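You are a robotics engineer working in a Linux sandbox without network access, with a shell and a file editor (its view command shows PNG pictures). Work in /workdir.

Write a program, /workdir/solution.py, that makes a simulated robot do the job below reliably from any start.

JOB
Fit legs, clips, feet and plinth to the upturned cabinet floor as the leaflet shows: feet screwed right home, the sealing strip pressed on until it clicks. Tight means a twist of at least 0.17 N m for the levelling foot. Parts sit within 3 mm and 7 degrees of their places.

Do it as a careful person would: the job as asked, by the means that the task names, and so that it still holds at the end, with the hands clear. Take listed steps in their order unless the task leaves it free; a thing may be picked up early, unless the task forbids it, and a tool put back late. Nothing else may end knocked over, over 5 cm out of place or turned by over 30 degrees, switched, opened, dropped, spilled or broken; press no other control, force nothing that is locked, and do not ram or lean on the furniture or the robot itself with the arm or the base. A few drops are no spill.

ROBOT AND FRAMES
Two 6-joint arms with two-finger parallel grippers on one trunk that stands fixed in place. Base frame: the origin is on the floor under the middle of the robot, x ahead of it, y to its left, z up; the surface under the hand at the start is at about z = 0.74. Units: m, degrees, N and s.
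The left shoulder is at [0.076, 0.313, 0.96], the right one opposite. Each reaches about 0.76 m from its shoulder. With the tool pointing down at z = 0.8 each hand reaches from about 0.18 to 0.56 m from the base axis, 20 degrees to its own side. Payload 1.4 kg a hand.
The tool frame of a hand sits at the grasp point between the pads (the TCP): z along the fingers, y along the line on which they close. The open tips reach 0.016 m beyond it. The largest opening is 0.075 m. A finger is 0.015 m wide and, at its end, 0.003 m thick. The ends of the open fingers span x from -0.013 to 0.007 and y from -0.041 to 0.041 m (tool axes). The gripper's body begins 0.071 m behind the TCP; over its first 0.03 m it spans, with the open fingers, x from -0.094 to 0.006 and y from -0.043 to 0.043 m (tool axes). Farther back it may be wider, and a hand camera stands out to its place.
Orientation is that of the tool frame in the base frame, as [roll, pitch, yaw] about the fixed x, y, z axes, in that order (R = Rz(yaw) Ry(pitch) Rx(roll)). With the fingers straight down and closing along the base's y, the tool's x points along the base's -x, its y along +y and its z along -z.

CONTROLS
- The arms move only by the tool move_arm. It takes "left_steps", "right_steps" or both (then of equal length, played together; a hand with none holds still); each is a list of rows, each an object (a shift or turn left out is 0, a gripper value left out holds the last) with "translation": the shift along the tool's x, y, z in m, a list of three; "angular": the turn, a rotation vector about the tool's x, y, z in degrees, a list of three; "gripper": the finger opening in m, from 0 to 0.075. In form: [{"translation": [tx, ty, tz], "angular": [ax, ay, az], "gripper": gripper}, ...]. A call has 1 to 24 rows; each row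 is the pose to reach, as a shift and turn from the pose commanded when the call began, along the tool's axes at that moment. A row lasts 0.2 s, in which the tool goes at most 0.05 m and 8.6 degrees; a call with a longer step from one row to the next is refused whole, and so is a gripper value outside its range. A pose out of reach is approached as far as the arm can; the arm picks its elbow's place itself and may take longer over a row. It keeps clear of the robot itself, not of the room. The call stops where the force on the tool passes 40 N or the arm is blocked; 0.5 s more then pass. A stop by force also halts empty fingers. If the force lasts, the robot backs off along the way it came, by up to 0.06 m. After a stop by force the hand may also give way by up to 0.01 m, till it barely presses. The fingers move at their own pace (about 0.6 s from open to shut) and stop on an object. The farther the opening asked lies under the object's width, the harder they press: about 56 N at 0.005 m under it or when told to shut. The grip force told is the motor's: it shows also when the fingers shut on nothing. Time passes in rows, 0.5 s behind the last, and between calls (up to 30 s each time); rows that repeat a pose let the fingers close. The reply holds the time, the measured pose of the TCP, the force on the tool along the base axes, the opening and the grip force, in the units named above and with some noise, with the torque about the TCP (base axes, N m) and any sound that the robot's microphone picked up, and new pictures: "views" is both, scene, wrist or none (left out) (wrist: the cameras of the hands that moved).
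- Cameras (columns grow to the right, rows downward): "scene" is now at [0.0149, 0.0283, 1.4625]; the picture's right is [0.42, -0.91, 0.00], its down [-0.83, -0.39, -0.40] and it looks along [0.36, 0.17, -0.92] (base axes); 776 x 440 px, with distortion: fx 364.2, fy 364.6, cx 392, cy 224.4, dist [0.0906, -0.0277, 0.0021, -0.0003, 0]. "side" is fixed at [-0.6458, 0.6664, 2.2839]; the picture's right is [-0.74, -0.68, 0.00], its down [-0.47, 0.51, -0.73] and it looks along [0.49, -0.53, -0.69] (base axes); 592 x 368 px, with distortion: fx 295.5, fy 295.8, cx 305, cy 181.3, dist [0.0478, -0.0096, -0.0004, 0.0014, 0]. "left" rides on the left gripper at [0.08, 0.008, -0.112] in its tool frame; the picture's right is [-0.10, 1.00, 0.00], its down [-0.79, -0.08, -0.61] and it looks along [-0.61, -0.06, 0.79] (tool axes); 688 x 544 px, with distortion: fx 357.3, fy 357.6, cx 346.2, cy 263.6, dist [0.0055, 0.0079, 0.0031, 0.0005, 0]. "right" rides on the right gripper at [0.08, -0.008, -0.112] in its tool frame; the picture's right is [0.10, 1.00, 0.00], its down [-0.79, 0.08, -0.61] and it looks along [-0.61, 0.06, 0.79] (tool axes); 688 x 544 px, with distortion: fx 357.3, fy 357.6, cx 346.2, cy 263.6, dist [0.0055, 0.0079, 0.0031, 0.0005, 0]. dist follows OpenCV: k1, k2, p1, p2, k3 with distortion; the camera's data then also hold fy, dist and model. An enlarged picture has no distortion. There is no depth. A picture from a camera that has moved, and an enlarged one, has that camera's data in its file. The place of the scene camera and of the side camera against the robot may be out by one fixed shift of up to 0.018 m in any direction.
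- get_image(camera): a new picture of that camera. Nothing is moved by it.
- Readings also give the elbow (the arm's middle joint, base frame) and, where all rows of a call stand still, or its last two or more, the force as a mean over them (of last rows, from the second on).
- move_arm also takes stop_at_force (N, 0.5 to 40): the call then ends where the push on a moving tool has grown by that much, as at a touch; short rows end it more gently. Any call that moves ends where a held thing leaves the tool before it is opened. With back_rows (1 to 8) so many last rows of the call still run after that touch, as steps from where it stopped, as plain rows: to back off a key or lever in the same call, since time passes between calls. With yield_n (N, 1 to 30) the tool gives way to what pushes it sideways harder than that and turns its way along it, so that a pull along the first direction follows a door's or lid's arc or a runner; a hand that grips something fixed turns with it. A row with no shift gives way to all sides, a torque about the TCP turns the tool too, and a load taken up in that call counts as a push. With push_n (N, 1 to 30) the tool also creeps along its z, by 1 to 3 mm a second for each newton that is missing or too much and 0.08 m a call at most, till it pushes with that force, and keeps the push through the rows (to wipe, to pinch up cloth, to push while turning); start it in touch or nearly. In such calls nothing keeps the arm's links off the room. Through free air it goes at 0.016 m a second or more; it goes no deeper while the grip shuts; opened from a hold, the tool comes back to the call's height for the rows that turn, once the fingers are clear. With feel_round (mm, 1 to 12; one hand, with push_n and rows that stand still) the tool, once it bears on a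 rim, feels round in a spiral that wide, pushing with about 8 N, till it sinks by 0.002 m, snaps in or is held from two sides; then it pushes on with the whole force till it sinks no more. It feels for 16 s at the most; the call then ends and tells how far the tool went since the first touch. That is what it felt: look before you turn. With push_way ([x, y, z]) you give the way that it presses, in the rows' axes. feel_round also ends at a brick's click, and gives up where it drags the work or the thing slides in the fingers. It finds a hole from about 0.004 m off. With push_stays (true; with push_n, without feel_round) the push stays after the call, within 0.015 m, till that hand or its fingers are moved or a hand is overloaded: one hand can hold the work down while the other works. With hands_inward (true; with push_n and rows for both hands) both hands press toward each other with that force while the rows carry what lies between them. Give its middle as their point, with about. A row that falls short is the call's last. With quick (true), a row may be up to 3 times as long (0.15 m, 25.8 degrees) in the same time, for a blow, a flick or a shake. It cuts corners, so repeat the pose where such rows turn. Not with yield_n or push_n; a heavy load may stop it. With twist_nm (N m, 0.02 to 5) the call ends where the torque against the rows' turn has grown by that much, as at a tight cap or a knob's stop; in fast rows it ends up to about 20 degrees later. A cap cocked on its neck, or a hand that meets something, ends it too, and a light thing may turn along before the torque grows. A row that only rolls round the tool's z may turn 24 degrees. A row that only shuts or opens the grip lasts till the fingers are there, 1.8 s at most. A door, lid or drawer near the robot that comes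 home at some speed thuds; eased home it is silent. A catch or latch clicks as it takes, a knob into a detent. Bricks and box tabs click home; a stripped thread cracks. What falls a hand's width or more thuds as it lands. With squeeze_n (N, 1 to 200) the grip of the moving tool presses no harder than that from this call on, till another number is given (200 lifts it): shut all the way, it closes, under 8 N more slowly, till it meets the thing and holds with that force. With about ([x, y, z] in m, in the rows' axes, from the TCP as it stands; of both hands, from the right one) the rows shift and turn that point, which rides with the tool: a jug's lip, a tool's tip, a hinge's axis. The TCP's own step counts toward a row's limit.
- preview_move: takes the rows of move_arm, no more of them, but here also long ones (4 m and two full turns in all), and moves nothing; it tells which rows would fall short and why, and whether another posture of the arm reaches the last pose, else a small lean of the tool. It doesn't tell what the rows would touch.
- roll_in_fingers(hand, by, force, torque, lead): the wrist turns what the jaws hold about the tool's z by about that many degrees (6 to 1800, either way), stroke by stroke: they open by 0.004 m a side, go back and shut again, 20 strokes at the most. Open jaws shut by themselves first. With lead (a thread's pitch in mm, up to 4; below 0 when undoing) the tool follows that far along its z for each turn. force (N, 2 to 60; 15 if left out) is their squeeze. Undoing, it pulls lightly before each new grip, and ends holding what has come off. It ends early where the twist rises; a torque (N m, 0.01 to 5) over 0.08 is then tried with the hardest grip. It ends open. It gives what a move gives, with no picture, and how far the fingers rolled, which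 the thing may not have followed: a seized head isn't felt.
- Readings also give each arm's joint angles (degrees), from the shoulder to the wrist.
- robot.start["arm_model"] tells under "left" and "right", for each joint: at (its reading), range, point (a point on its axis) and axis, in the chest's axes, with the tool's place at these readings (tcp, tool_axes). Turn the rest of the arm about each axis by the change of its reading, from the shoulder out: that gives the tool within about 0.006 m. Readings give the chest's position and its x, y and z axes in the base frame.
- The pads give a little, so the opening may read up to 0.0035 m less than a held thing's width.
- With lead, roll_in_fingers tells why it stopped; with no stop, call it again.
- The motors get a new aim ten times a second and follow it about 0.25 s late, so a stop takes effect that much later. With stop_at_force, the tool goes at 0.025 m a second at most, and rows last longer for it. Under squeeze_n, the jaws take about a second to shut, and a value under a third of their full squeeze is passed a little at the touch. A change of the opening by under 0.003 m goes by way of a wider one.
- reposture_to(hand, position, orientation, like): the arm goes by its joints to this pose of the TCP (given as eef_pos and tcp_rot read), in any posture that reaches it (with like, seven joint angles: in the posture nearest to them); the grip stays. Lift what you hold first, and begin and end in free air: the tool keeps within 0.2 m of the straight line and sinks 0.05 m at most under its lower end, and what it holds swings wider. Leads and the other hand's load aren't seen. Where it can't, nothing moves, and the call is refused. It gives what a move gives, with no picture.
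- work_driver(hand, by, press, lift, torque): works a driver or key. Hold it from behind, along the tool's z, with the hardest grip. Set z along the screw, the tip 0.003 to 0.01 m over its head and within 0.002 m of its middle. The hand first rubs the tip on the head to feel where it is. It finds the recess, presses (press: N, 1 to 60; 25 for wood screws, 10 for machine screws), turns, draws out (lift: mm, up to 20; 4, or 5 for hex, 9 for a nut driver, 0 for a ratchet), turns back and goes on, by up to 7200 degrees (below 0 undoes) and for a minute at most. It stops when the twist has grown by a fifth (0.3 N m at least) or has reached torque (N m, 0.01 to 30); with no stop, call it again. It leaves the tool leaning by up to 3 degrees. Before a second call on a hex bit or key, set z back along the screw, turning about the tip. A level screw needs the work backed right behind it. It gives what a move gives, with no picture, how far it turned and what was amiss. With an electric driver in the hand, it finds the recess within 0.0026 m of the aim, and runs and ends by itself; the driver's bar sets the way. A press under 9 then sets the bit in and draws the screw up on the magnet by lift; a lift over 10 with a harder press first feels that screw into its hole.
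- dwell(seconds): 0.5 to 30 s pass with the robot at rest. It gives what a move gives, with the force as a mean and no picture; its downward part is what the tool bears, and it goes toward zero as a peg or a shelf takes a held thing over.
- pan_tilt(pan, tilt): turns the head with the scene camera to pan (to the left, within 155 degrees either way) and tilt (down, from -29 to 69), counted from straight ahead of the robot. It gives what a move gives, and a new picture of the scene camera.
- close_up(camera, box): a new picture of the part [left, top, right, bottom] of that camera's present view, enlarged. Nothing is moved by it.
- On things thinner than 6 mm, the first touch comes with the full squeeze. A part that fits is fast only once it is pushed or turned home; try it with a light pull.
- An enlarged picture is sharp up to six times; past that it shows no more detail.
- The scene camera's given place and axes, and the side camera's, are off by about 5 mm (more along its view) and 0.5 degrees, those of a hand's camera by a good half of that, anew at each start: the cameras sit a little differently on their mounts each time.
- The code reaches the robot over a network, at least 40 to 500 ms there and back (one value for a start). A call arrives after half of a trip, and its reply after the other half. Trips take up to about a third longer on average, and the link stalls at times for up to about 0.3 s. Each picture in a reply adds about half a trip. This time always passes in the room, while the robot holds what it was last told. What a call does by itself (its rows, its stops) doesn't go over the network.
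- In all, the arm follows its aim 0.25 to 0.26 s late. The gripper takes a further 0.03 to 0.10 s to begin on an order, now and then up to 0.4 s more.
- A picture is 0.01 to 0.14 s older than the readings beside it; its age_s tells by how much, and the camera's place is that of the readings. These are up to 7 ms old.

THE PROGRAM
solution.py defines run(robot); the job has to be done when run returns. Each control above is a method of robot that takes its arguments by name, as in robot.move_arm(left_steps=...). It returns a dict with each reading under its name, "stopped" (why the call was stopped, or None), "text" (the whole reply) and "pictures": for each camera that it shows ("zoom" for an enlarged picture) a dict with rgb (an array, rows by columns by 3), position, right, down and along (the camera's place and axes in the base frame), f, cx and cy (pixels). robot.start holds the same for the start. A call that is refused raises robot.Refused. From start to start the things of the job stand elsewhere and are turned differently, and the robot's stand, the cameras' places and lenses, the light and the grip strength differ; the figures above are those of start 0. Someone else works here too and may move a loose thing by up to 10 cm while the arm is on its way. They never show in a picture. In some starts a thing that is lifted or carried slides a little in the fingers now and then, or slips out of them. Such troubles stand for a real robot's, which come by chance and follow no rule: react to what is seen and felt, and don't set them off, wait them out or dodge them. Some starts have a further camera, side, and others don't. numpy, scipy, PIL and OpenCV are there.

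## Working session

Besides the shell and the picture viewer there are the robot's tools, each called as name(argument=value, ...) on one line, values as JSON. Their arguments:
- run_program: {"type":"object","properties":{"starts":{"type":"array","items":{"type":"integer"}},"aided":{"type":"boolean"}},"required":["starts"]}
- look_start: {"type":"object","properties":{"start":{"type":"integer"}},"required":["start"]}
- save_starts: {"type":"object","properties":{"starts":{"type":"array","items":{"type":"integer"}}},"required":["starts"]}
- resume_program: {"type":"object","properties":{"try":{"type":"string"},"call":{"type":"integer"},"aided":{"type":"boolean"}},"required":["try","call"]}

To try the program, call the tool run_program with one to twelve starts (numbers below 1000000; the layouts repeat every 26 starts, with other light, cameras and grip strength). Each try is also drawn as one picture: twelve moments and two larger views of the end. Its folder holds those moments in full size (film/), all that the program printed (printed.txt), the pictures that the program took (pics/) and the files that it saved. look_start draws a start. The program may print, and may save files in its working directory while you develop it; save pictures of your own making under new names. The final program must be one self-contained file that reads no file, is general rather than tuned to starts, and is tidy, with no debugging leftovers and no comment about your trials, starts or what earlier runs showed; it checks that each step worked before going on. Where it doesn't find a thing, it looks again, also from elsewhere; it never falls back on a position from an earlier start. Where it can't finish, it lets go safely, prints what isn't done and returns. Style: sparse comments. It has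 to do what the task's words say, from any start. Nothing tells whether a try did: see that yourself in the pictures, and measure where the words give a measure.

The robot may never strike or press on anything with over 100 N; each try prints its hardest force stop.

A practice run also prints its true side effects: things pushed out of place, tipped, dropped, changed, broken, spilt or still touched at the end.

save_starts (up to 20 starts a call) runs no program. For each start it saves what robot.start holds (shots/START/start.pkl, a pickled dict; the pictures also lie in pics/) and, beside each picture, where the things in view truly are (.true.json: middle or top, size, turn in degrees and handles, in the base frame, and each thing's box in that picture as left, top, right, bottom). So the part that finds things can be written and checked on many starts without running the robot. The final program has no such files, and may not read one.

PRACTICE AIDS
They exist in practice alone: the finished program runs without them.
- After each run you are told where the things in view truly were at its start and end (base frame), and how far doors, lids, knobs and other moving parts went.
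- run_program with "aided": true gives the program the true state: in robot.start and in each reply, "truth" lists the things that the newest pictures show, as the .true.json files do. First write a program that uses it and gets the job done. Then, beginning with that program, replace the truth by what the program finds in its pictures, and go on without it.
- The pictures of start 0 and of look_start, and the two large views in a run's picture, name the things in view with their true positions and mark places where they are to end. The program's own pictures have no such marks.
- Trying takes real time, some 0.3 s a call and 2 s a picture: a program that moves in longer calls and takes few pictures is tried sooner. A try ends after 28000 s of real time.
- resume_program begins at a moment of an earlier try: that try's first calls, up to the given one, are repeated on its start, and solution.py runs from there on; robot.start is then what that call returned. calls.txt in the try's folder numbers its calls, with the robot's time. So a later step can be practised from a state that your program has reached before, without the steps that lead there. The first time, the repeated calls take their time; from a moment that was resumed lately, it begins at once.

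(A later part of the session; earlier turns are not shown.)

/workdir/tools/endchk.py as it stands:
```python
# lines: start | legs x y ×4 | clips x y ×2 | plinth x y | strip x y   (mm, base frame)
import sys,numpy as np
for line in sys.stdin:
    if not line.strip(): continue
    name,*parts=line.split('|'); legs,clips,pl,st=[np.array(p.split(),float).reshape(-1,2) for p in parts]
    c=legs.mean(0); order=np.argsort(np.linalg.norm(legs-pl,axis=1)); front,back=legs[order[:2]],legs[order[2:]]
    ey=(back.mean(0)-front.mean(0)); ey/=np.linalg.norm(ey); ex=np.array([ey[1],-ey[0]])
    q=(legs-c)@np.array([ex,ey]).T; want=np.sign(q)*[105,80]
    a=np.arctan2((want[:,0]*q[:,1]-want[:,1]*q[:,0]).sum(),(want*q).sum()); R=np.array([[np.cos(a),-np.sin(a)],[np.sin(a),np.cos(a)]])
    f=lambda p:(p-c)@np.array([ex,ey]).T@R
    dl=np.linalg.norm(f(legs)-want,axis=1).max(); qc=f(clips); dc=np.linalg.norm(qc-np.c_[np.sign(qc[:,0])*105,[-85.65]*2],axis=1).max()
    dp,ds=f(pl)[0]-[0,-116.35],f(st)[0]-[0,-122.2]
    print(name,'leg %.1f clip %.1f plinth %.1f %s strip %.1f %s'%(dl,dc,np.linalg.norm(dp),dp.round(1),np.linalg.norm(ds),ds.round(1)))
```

View /workdir/out/a.png

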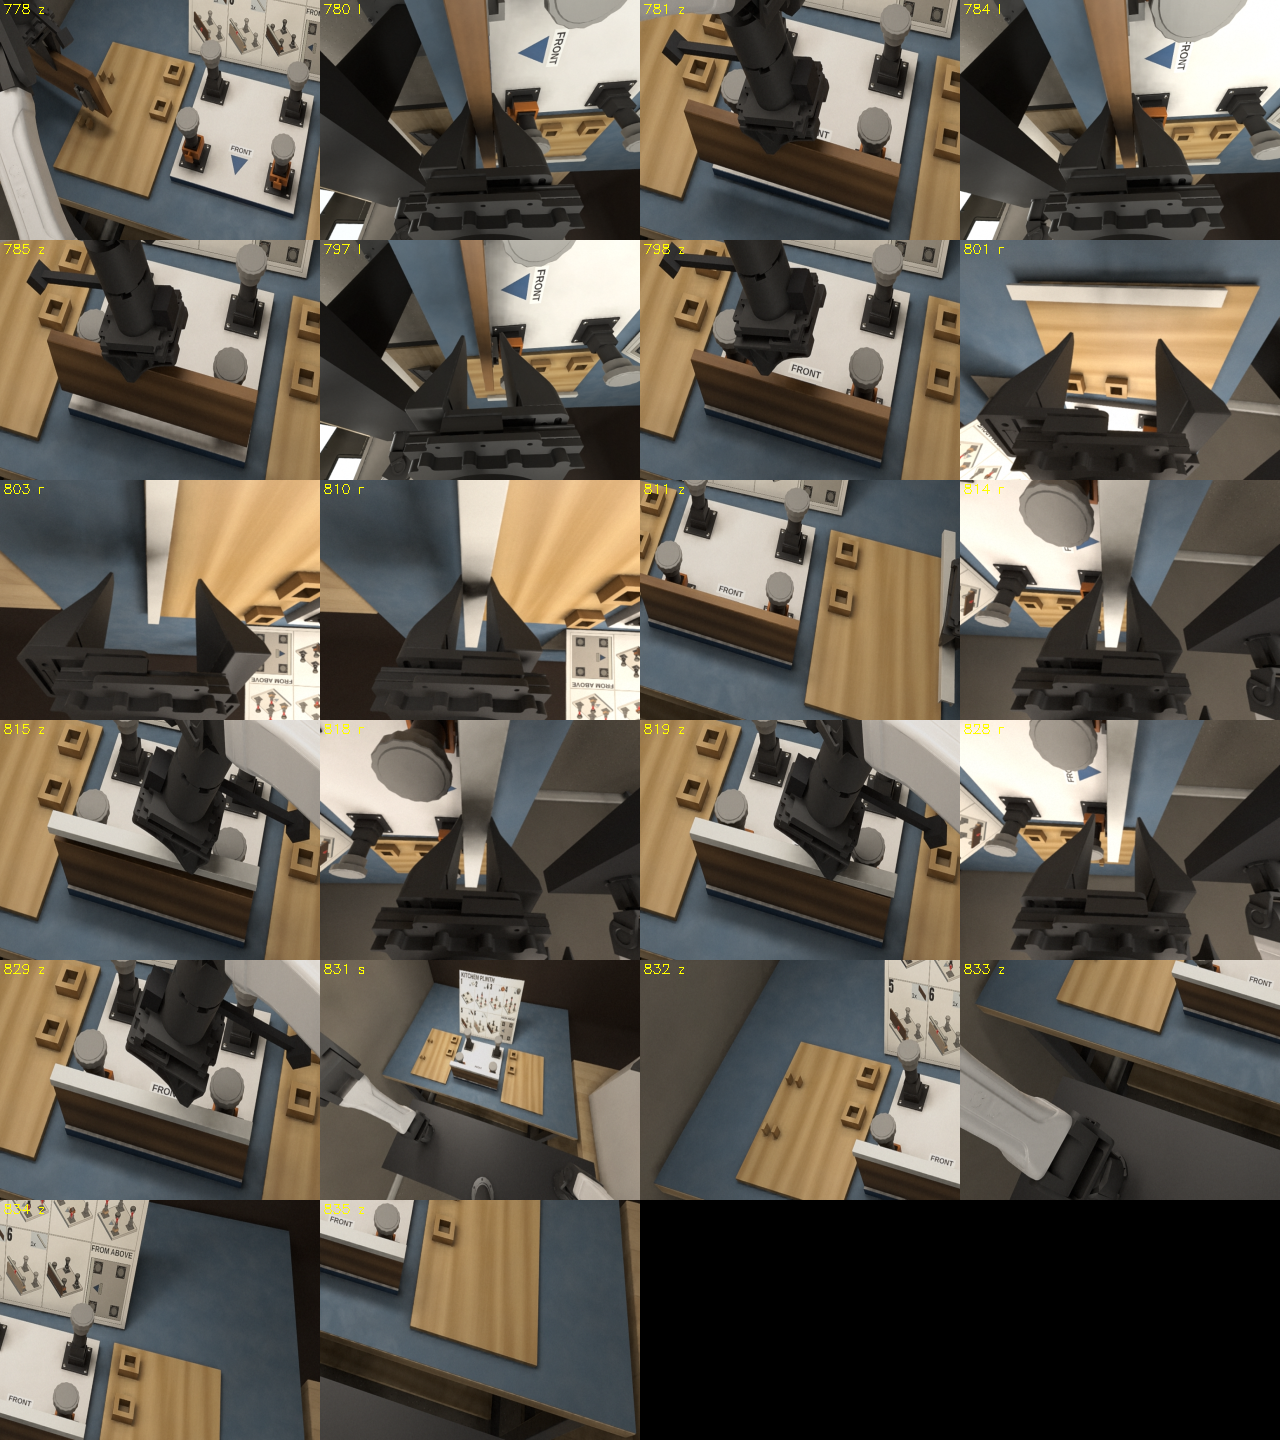

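View /workdir/out/b.png

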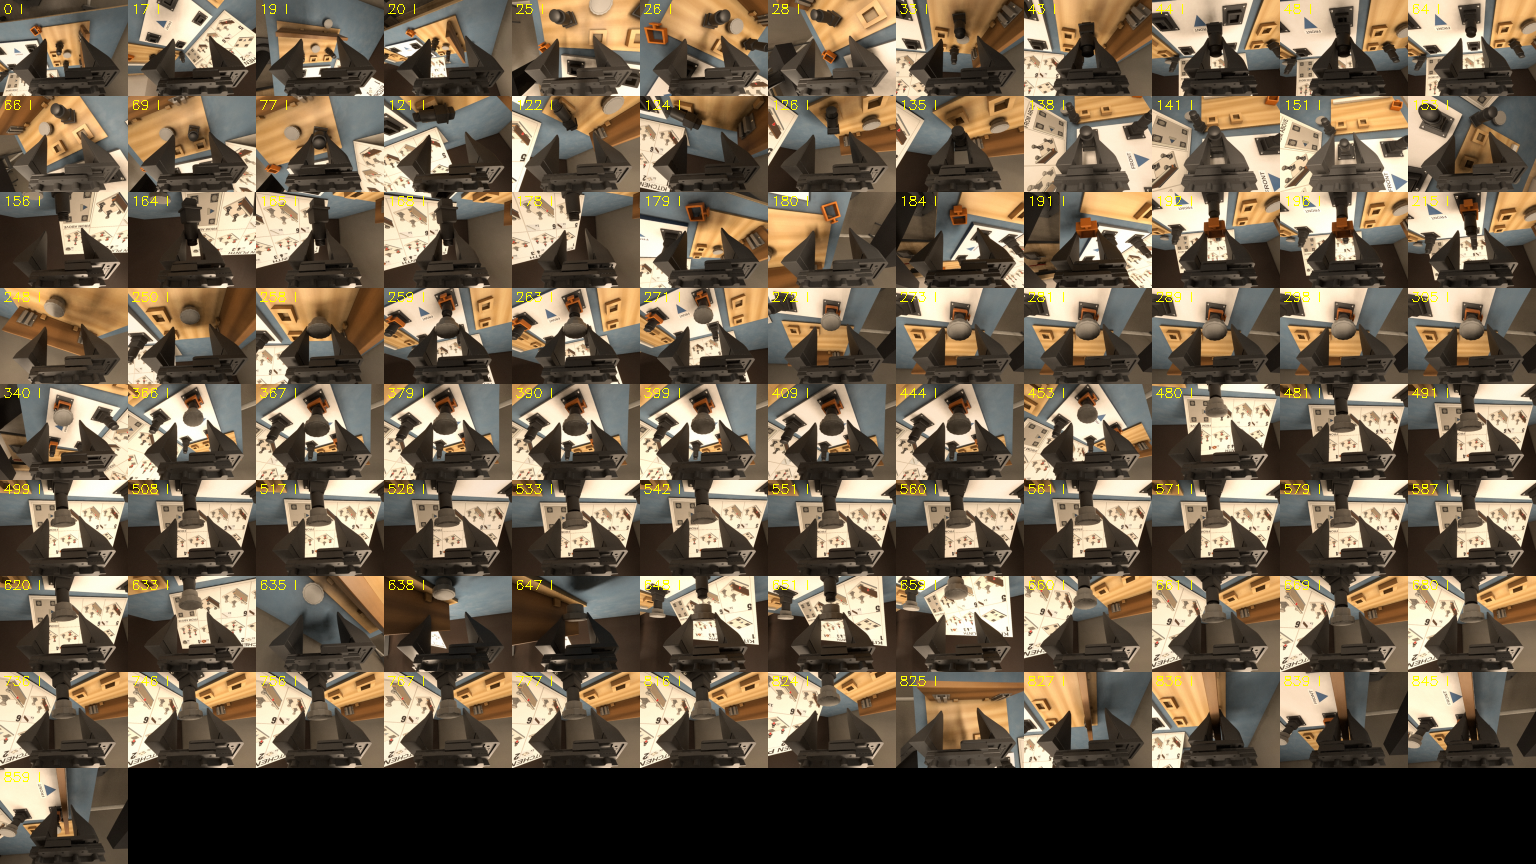

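run_program(starts=[1112,1113])

```text
start 1112: the program ran to its end; ended at 1284 s after 661 calls; force stops 0; side effects: none; picture: runs/032_start1112/film.png
truly, at the start (base frame, m): cabinet floor middle [0.395, 0.21, 0.759], turned -90.0 degrees; cabinet leg middle [0.485, 0.418, 0.801], turned -92.0 degrees; plinth clip middle [0.251, 0.493, 0.762], turned 67.0 degrees; cabinet leg middle [0.524, -0.013, 0.799], turned -113.0 degrees; plinth clip middle [0.258, -0.096, 0.762], turned 100.0 degrees; cabinet leg middle [0.447, 0.421, 0.799], turned 3.0 degrees; cabinet leg middle [0.332, 0.017, 0.799], turned 146.0 degrees; plinth middle [0.379, 0.57, 0.802], turned 2.0 degrees; levelling foot middle [0.512, 0.496, 0.767], turned 90.0 degrees; levelling foot middle [0.241, -0.007, 0.767], turned 132.0 degrees; levelling foot middle [0.205, 0.286, 0.755], turned -64.0 degrees; levelling foot middle [0.333, -0.078, 0.767], turned 113.0 degrees; sealing strip middle [0.373, -0.227, 0.758], turned 36.0 degrees; parts board middle [0.363, -0.097, 0.755], turned -88.0 degrees; parts board middle [0.372, 0.506, 0.756], turned -92.0 degrees
truly, at the end (base frame, m): cabinet floor middle [0.395, 0.21, 0.759], turned -90.0 degrees; cabinet leg middle [0.315, 0.315, 0.808], turned -1.0 degrees; plinth clip middle [0.309, 0.106, 0.792], turned -90.0 degrees; cabinet leg middle [0.475, 0.105, 0.808], turned -91.0 degrees; plinth clip middle [0.309, 0.315, 0.792], turned -90.0 degrees; cabinet leg middle [0.475, 0.315, 0.808], turned 88.0 degrees; cabinet leg middle [0.314, 0.105, 0.808], turned 179.0 degrees; plinth middle [0.278, 0.21, 0.808], turned -90.0 degrees; levelling foot middle [0.315, 0.315, 0.856], turned 82.0 degrees; levelling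 foot middle [0.475, 0.315, 0.856], turned -137.0 degrees; levelling foot middle [0.475, 0.105, 0.856], turned -149.0 degrees; levelling foot middle [0.314, 0.105, 0.856], turned 126.0 degrees; sealing strip middle [0.272, 0.21, 0.856], turned 90.0 degrees; parts board middle [0.372, 0.506, 0.756], turned -92.0 degrees
Trouble: the foot is not where it was
All parts are fitted.

start 1113: the program ran to its end; ended at 1556 s after 773 calls; force stops 0; side effects: none; picture: runs/032_start1113/film.png
truly, at the start (base frame, m): cabinet floor middle [0.501, 0.16, 0.759], turned -87.0 degrees; cabinet leg middle [0.683, 0.415, 0.787], turned 140.0 degrees; plinth clip middle [0.382, 0.385, 0.762], turned 97.0 degrees; cabinet leg middle [0.676, -0.1, 0.787], turned -73.0 degrees; plinth clip middle [0.44, -0.086, 0.762], turned -80.0 degrees; cabinet leg middle [0.565, 0.459, 0.799], turned -38.0 degrees; cabinet leg middle [0.562, -0.061, 0.783], turned 140.0 degrees; plinth middle [0.454, 0.555, 0.802], turned -175.0 degrees; levelling foot middle [0.414, 0.614, 0.755], turned -109.0 degrees; levelling foot middle [0.518, -0.166, 0.767], turned 136.0 degrees; levelling foot middle [0.41, 0.49, 0.767], turned 169.0 degrees; levelling foot middle [0.465, -0.326, 0.755], turned 149.0 degrees; sealing strip middle [0.522, -0.261, 0.759], turned -180.0 degrees; parts board middle [0.475, -0.15, 0.755], turned -90.0 degrees; parts board middle [0.461, 0.473, 0.756], turned -85.0 degrees
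truly, at the end (base frame, m): cabinet floor middle [0.502, 0.16, 0.759], turned -87.0 degrees; cabinet leg middle [0.577, 0.268, 0.808], turned 92.0 degrees; plinth clip middle [0.42, 0.052, 0.792], turned -88.0 degrees; cabinet leg middle [0.426, 0.051, 0.808], turned -88.0 degrees; plinth clip middle [0.411, 0.261, 0.792], turned -89.0 degrees; cabinet leg middle [0.417, 0.261, 0.808], turned -89.0 degrees; cabinet leg middle [0.587, 0.058, 0.808], turned 91.0 degrees; plinth middle [0.385, 0.155, 0.808], turned -88.0 degrees; levelling foot middle [0.577, 0.268, 0.856], turned -151.0 degrees; levelling foot middle [0.587, 0.058, 0.856], turned 153.0 degrees; levelling foot middle [0.417, 0.261, 0.856], turned -38.0 degrees; levelling foot middle [0.426, 0.051, 0.856], turned -148.0 degrees; sealing strip middle [0.379, 0.154, 0.856], turned -88.0 degrees; parts board middle [0.461, 0.473, 0.756], turned -85.0 degrees
All parts are fitted.
```

```bash
cd /workdir && python3 tools/endchk.py <<'EOF'
1112|315 315 475 105 475 315 314 105|309 106 309 315|278 210|272 210
1113|577 268 426 51 417 261 587 58|420 52 411 261|385 155|379 154
EOF
cmp solution.py final_030.py && cmp solution.py runs/032_start1113/solution.py && echo same; cat runs/03[012]_start*/printed.txt | sort | uniq -c | sort -rn; grep -l Trouble runs/03[012]_start*/printed.txt | wc -l; sed -n 2600,2695p solution.py
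```

```text
1112 leg 0.6 clip 0.9 plinth 0.4 [ 0.2 -0.4] strip 0.6 [ 0.2 -0.5]
1113 leg 0.7 clip 1.5 plinth 0.9 [-0.7 -0.5] strip 0.7 [ 0.  -0.7]
same
     26 All parts are fitted.
      4 Trouble: the leg does not go in
      3 Trouble: the leg is not where it was
      3 Trouble: the fingers did not shut on the clip as they should
      2 Trouble: the foot is not where it was
      1 Trouble: the right arm stopped: out of reach
      1 Trouble: the plinth is not where it was
      1 Trouble: the left arm stopped: stopped in row 14 (left hand): the held thing left the tool; the commanded pose is now the measured one
      1 Trouble: the left arm stopped: out of reach
      1 Trouble: the foot is not right home
      1 Trouble: the foot is not in its place
      1 Trouble: the fingers did not shut on the leg as they should
      1 Trouble: the fingers did not get round the leg
      1 Trouble: the clip is not where it was
      1 Trouble: no way to take up the foot
      1 Trouble: no foot is to be seen
13
        """Looks whether a part sits in its slot. One that is only off its middle stays loose, to be set in again."""
        views, shape = self.world.views_of(arm, part), slot.shape
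        part.put(slot.pose @ same)
        part.expect({LEG: spreads(1, (0.5, 0.5, 1.5)), CLIP: spreads(1.5, (0.8, 0.8, 5)), FOOT: spreads(1.5, (0.8, 0.8, 5))}
                    .get(shape, spreads(1, (2, 1, 3))))
        seen = self.world.refit(views, part, spreads(2, (2, 2, 6)))[0] >= 0.45
        sits = seen and slot.holds(part, slot.leeway)
        if seen and not sits and shape in (PLINTH, STRIP) and slot.holds(part, 6):
            slot.aim, slot.leeway = slot.aim - slot.offset(part)[0] / 2, slot.leeway + 0.35
        elif sits or self.is_fast(part):
            slot.fill(part)
            slot.free_turn, slot.done = FREE_TURN, slot.done or self.is_fast(part)
        else:
            raise Trouble(f'the {NAME[shape]} is not in its place')

    def screw(self, slot):
        """Turns a foot in strokes, the last bit in small steps, until the twist shows that it is tight."""
        world, foot, wary, tight = self.world, slot.part, False, False
        arm, grasp, span = self.planner.stroke(foot)

        def tool(turn, press=1.2):
            return pose(rz(-turn), foot.pose[:3, 3] - (press + PITCH * turn / 360) * MM * UP) @ grasp

        self.attempt = arm, tool(0)
        world.park(arm.partner)
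        world.travel(arm, tool(0, -35), 0.066, views='wrist')
        world.look(arm)
        while not tight:
            arm.exit = [tool(0, -40)]
            arm.line(tool(0, 0), 0.008, views='wrist')
            world.look(arm)
            arm.settle(tool(0, 0), within=MM)
            arm.grip(0.0)
            if not 0.043 < arm.width < 0.052:
                raise Trouble('the fingers did not shut on the foot as they should')
            start, brisk = arm.pose, 0 if wary else int(np.clip(slot.free_turn - slot.turned, 0, span))
            try:
                arm.follow([tool(turn) for turn in range(0, brisk + 1, 6)], **({'twist_nm': 0.22} if brisk else {}))
                for turn in range(brisk + 3, span + 1, 3):
                    arm.follow([tool(turn)])
                    if tight := arm.moment[2] > TIGHT:
                        break
                wary = False
            except Stopped:
                wary = True
            turn = (20 - heading((arm.pose @ inv(start))[:3, 0])) % 360 - 20
            slot.turned += turn
            foot.local = slot.seat @ at(z=max(THREAD - PITCH * slot.turned / 360, 0))
            arm.exit = [shifted(arm.pose, 0.04 * UP)]
            arm.grip(0.066)
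            if arm.adrift:
                arm.anchor()
            if slot.turned > 2 * FREE_TURN and not tight:
                slot.turned = slot.free_turn = 0
                raise Trouble('the foot does not go down its thread')
            world.floor.spread = world.floor.spread + level(*((2, 4) if wary or tight else (0.3, 0.7)))
            if not tight:
                arm.follow([tool(back, -PITCH * back / 360) for back in np.arange(max(turn, 0), -1, -6)], rest=0)
        arm.withdraw(views='wrist')
        view, foot.local = world.look(arm), slot.seat
        foot.expect(spreads(1, (0.5, 0.5, 4)))
        share, _ = world.refit([view], foot, spreads(1, (1, 1, 4)))
        if share < 0.45 or foot.local[2, 3] - slot.seat[2, 3] > 0.0025:
            raise Trouble('the foot is not right home')
        foot.local, slot.done = slot.seat, True

    def click(self, slot):
        """Presses the strip with shut fingers, in the middle and then toward its ends, until it clicks."""
        world, terrain = self.world, self.world.terrain()
        for x in (0, -90, 90):
            tools = np.array([slot.pose @ at(x, 0, 14) @ pose(rz(turn) @ ry(180 - tilt)) @ pose(None, -TIP)
                              for turn in range(0, 360, 15) for tilt in (0, -15, 15, -30, 30)])
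            costs = {arm: self.planner.costs(arm, pose(None, 0.012 * UP) @ tools, 0.0, terrain) + 20 * (1 + tools[:, 2, 2])
                     for arm in world.arms.values()}
            arm = min(costs, key=lambda arm: costs[arm].min())
            T = tools[costs[arm].argmin()]
            self.attempt = arm, T
            world.park(arm.partner)
            world.travel(arm, shifted(T, 0.03 * UP), 0.0, views='wrist')
            world.look(arm)
            arm.exit = [shifted(T, 0.03 * UP)]
            arm.steer([shifted(T, rise * MM * UP) for rise in (16, 11, 6)], TIP)
            arm.line(T, 0.003)
            for force in (10, 18, 26):
                if not self.clicked:
                    arm.press(T, -force * UP, TIP)
            arm.line(T)
            arm.withdraw()
            if self.clicked:
                slot.done = True
                return
        slot.part.put(slot.part.pose)
        slot.fill(None)
        raise Trouble('the sealing strip does not click')

    def recover(self):
```

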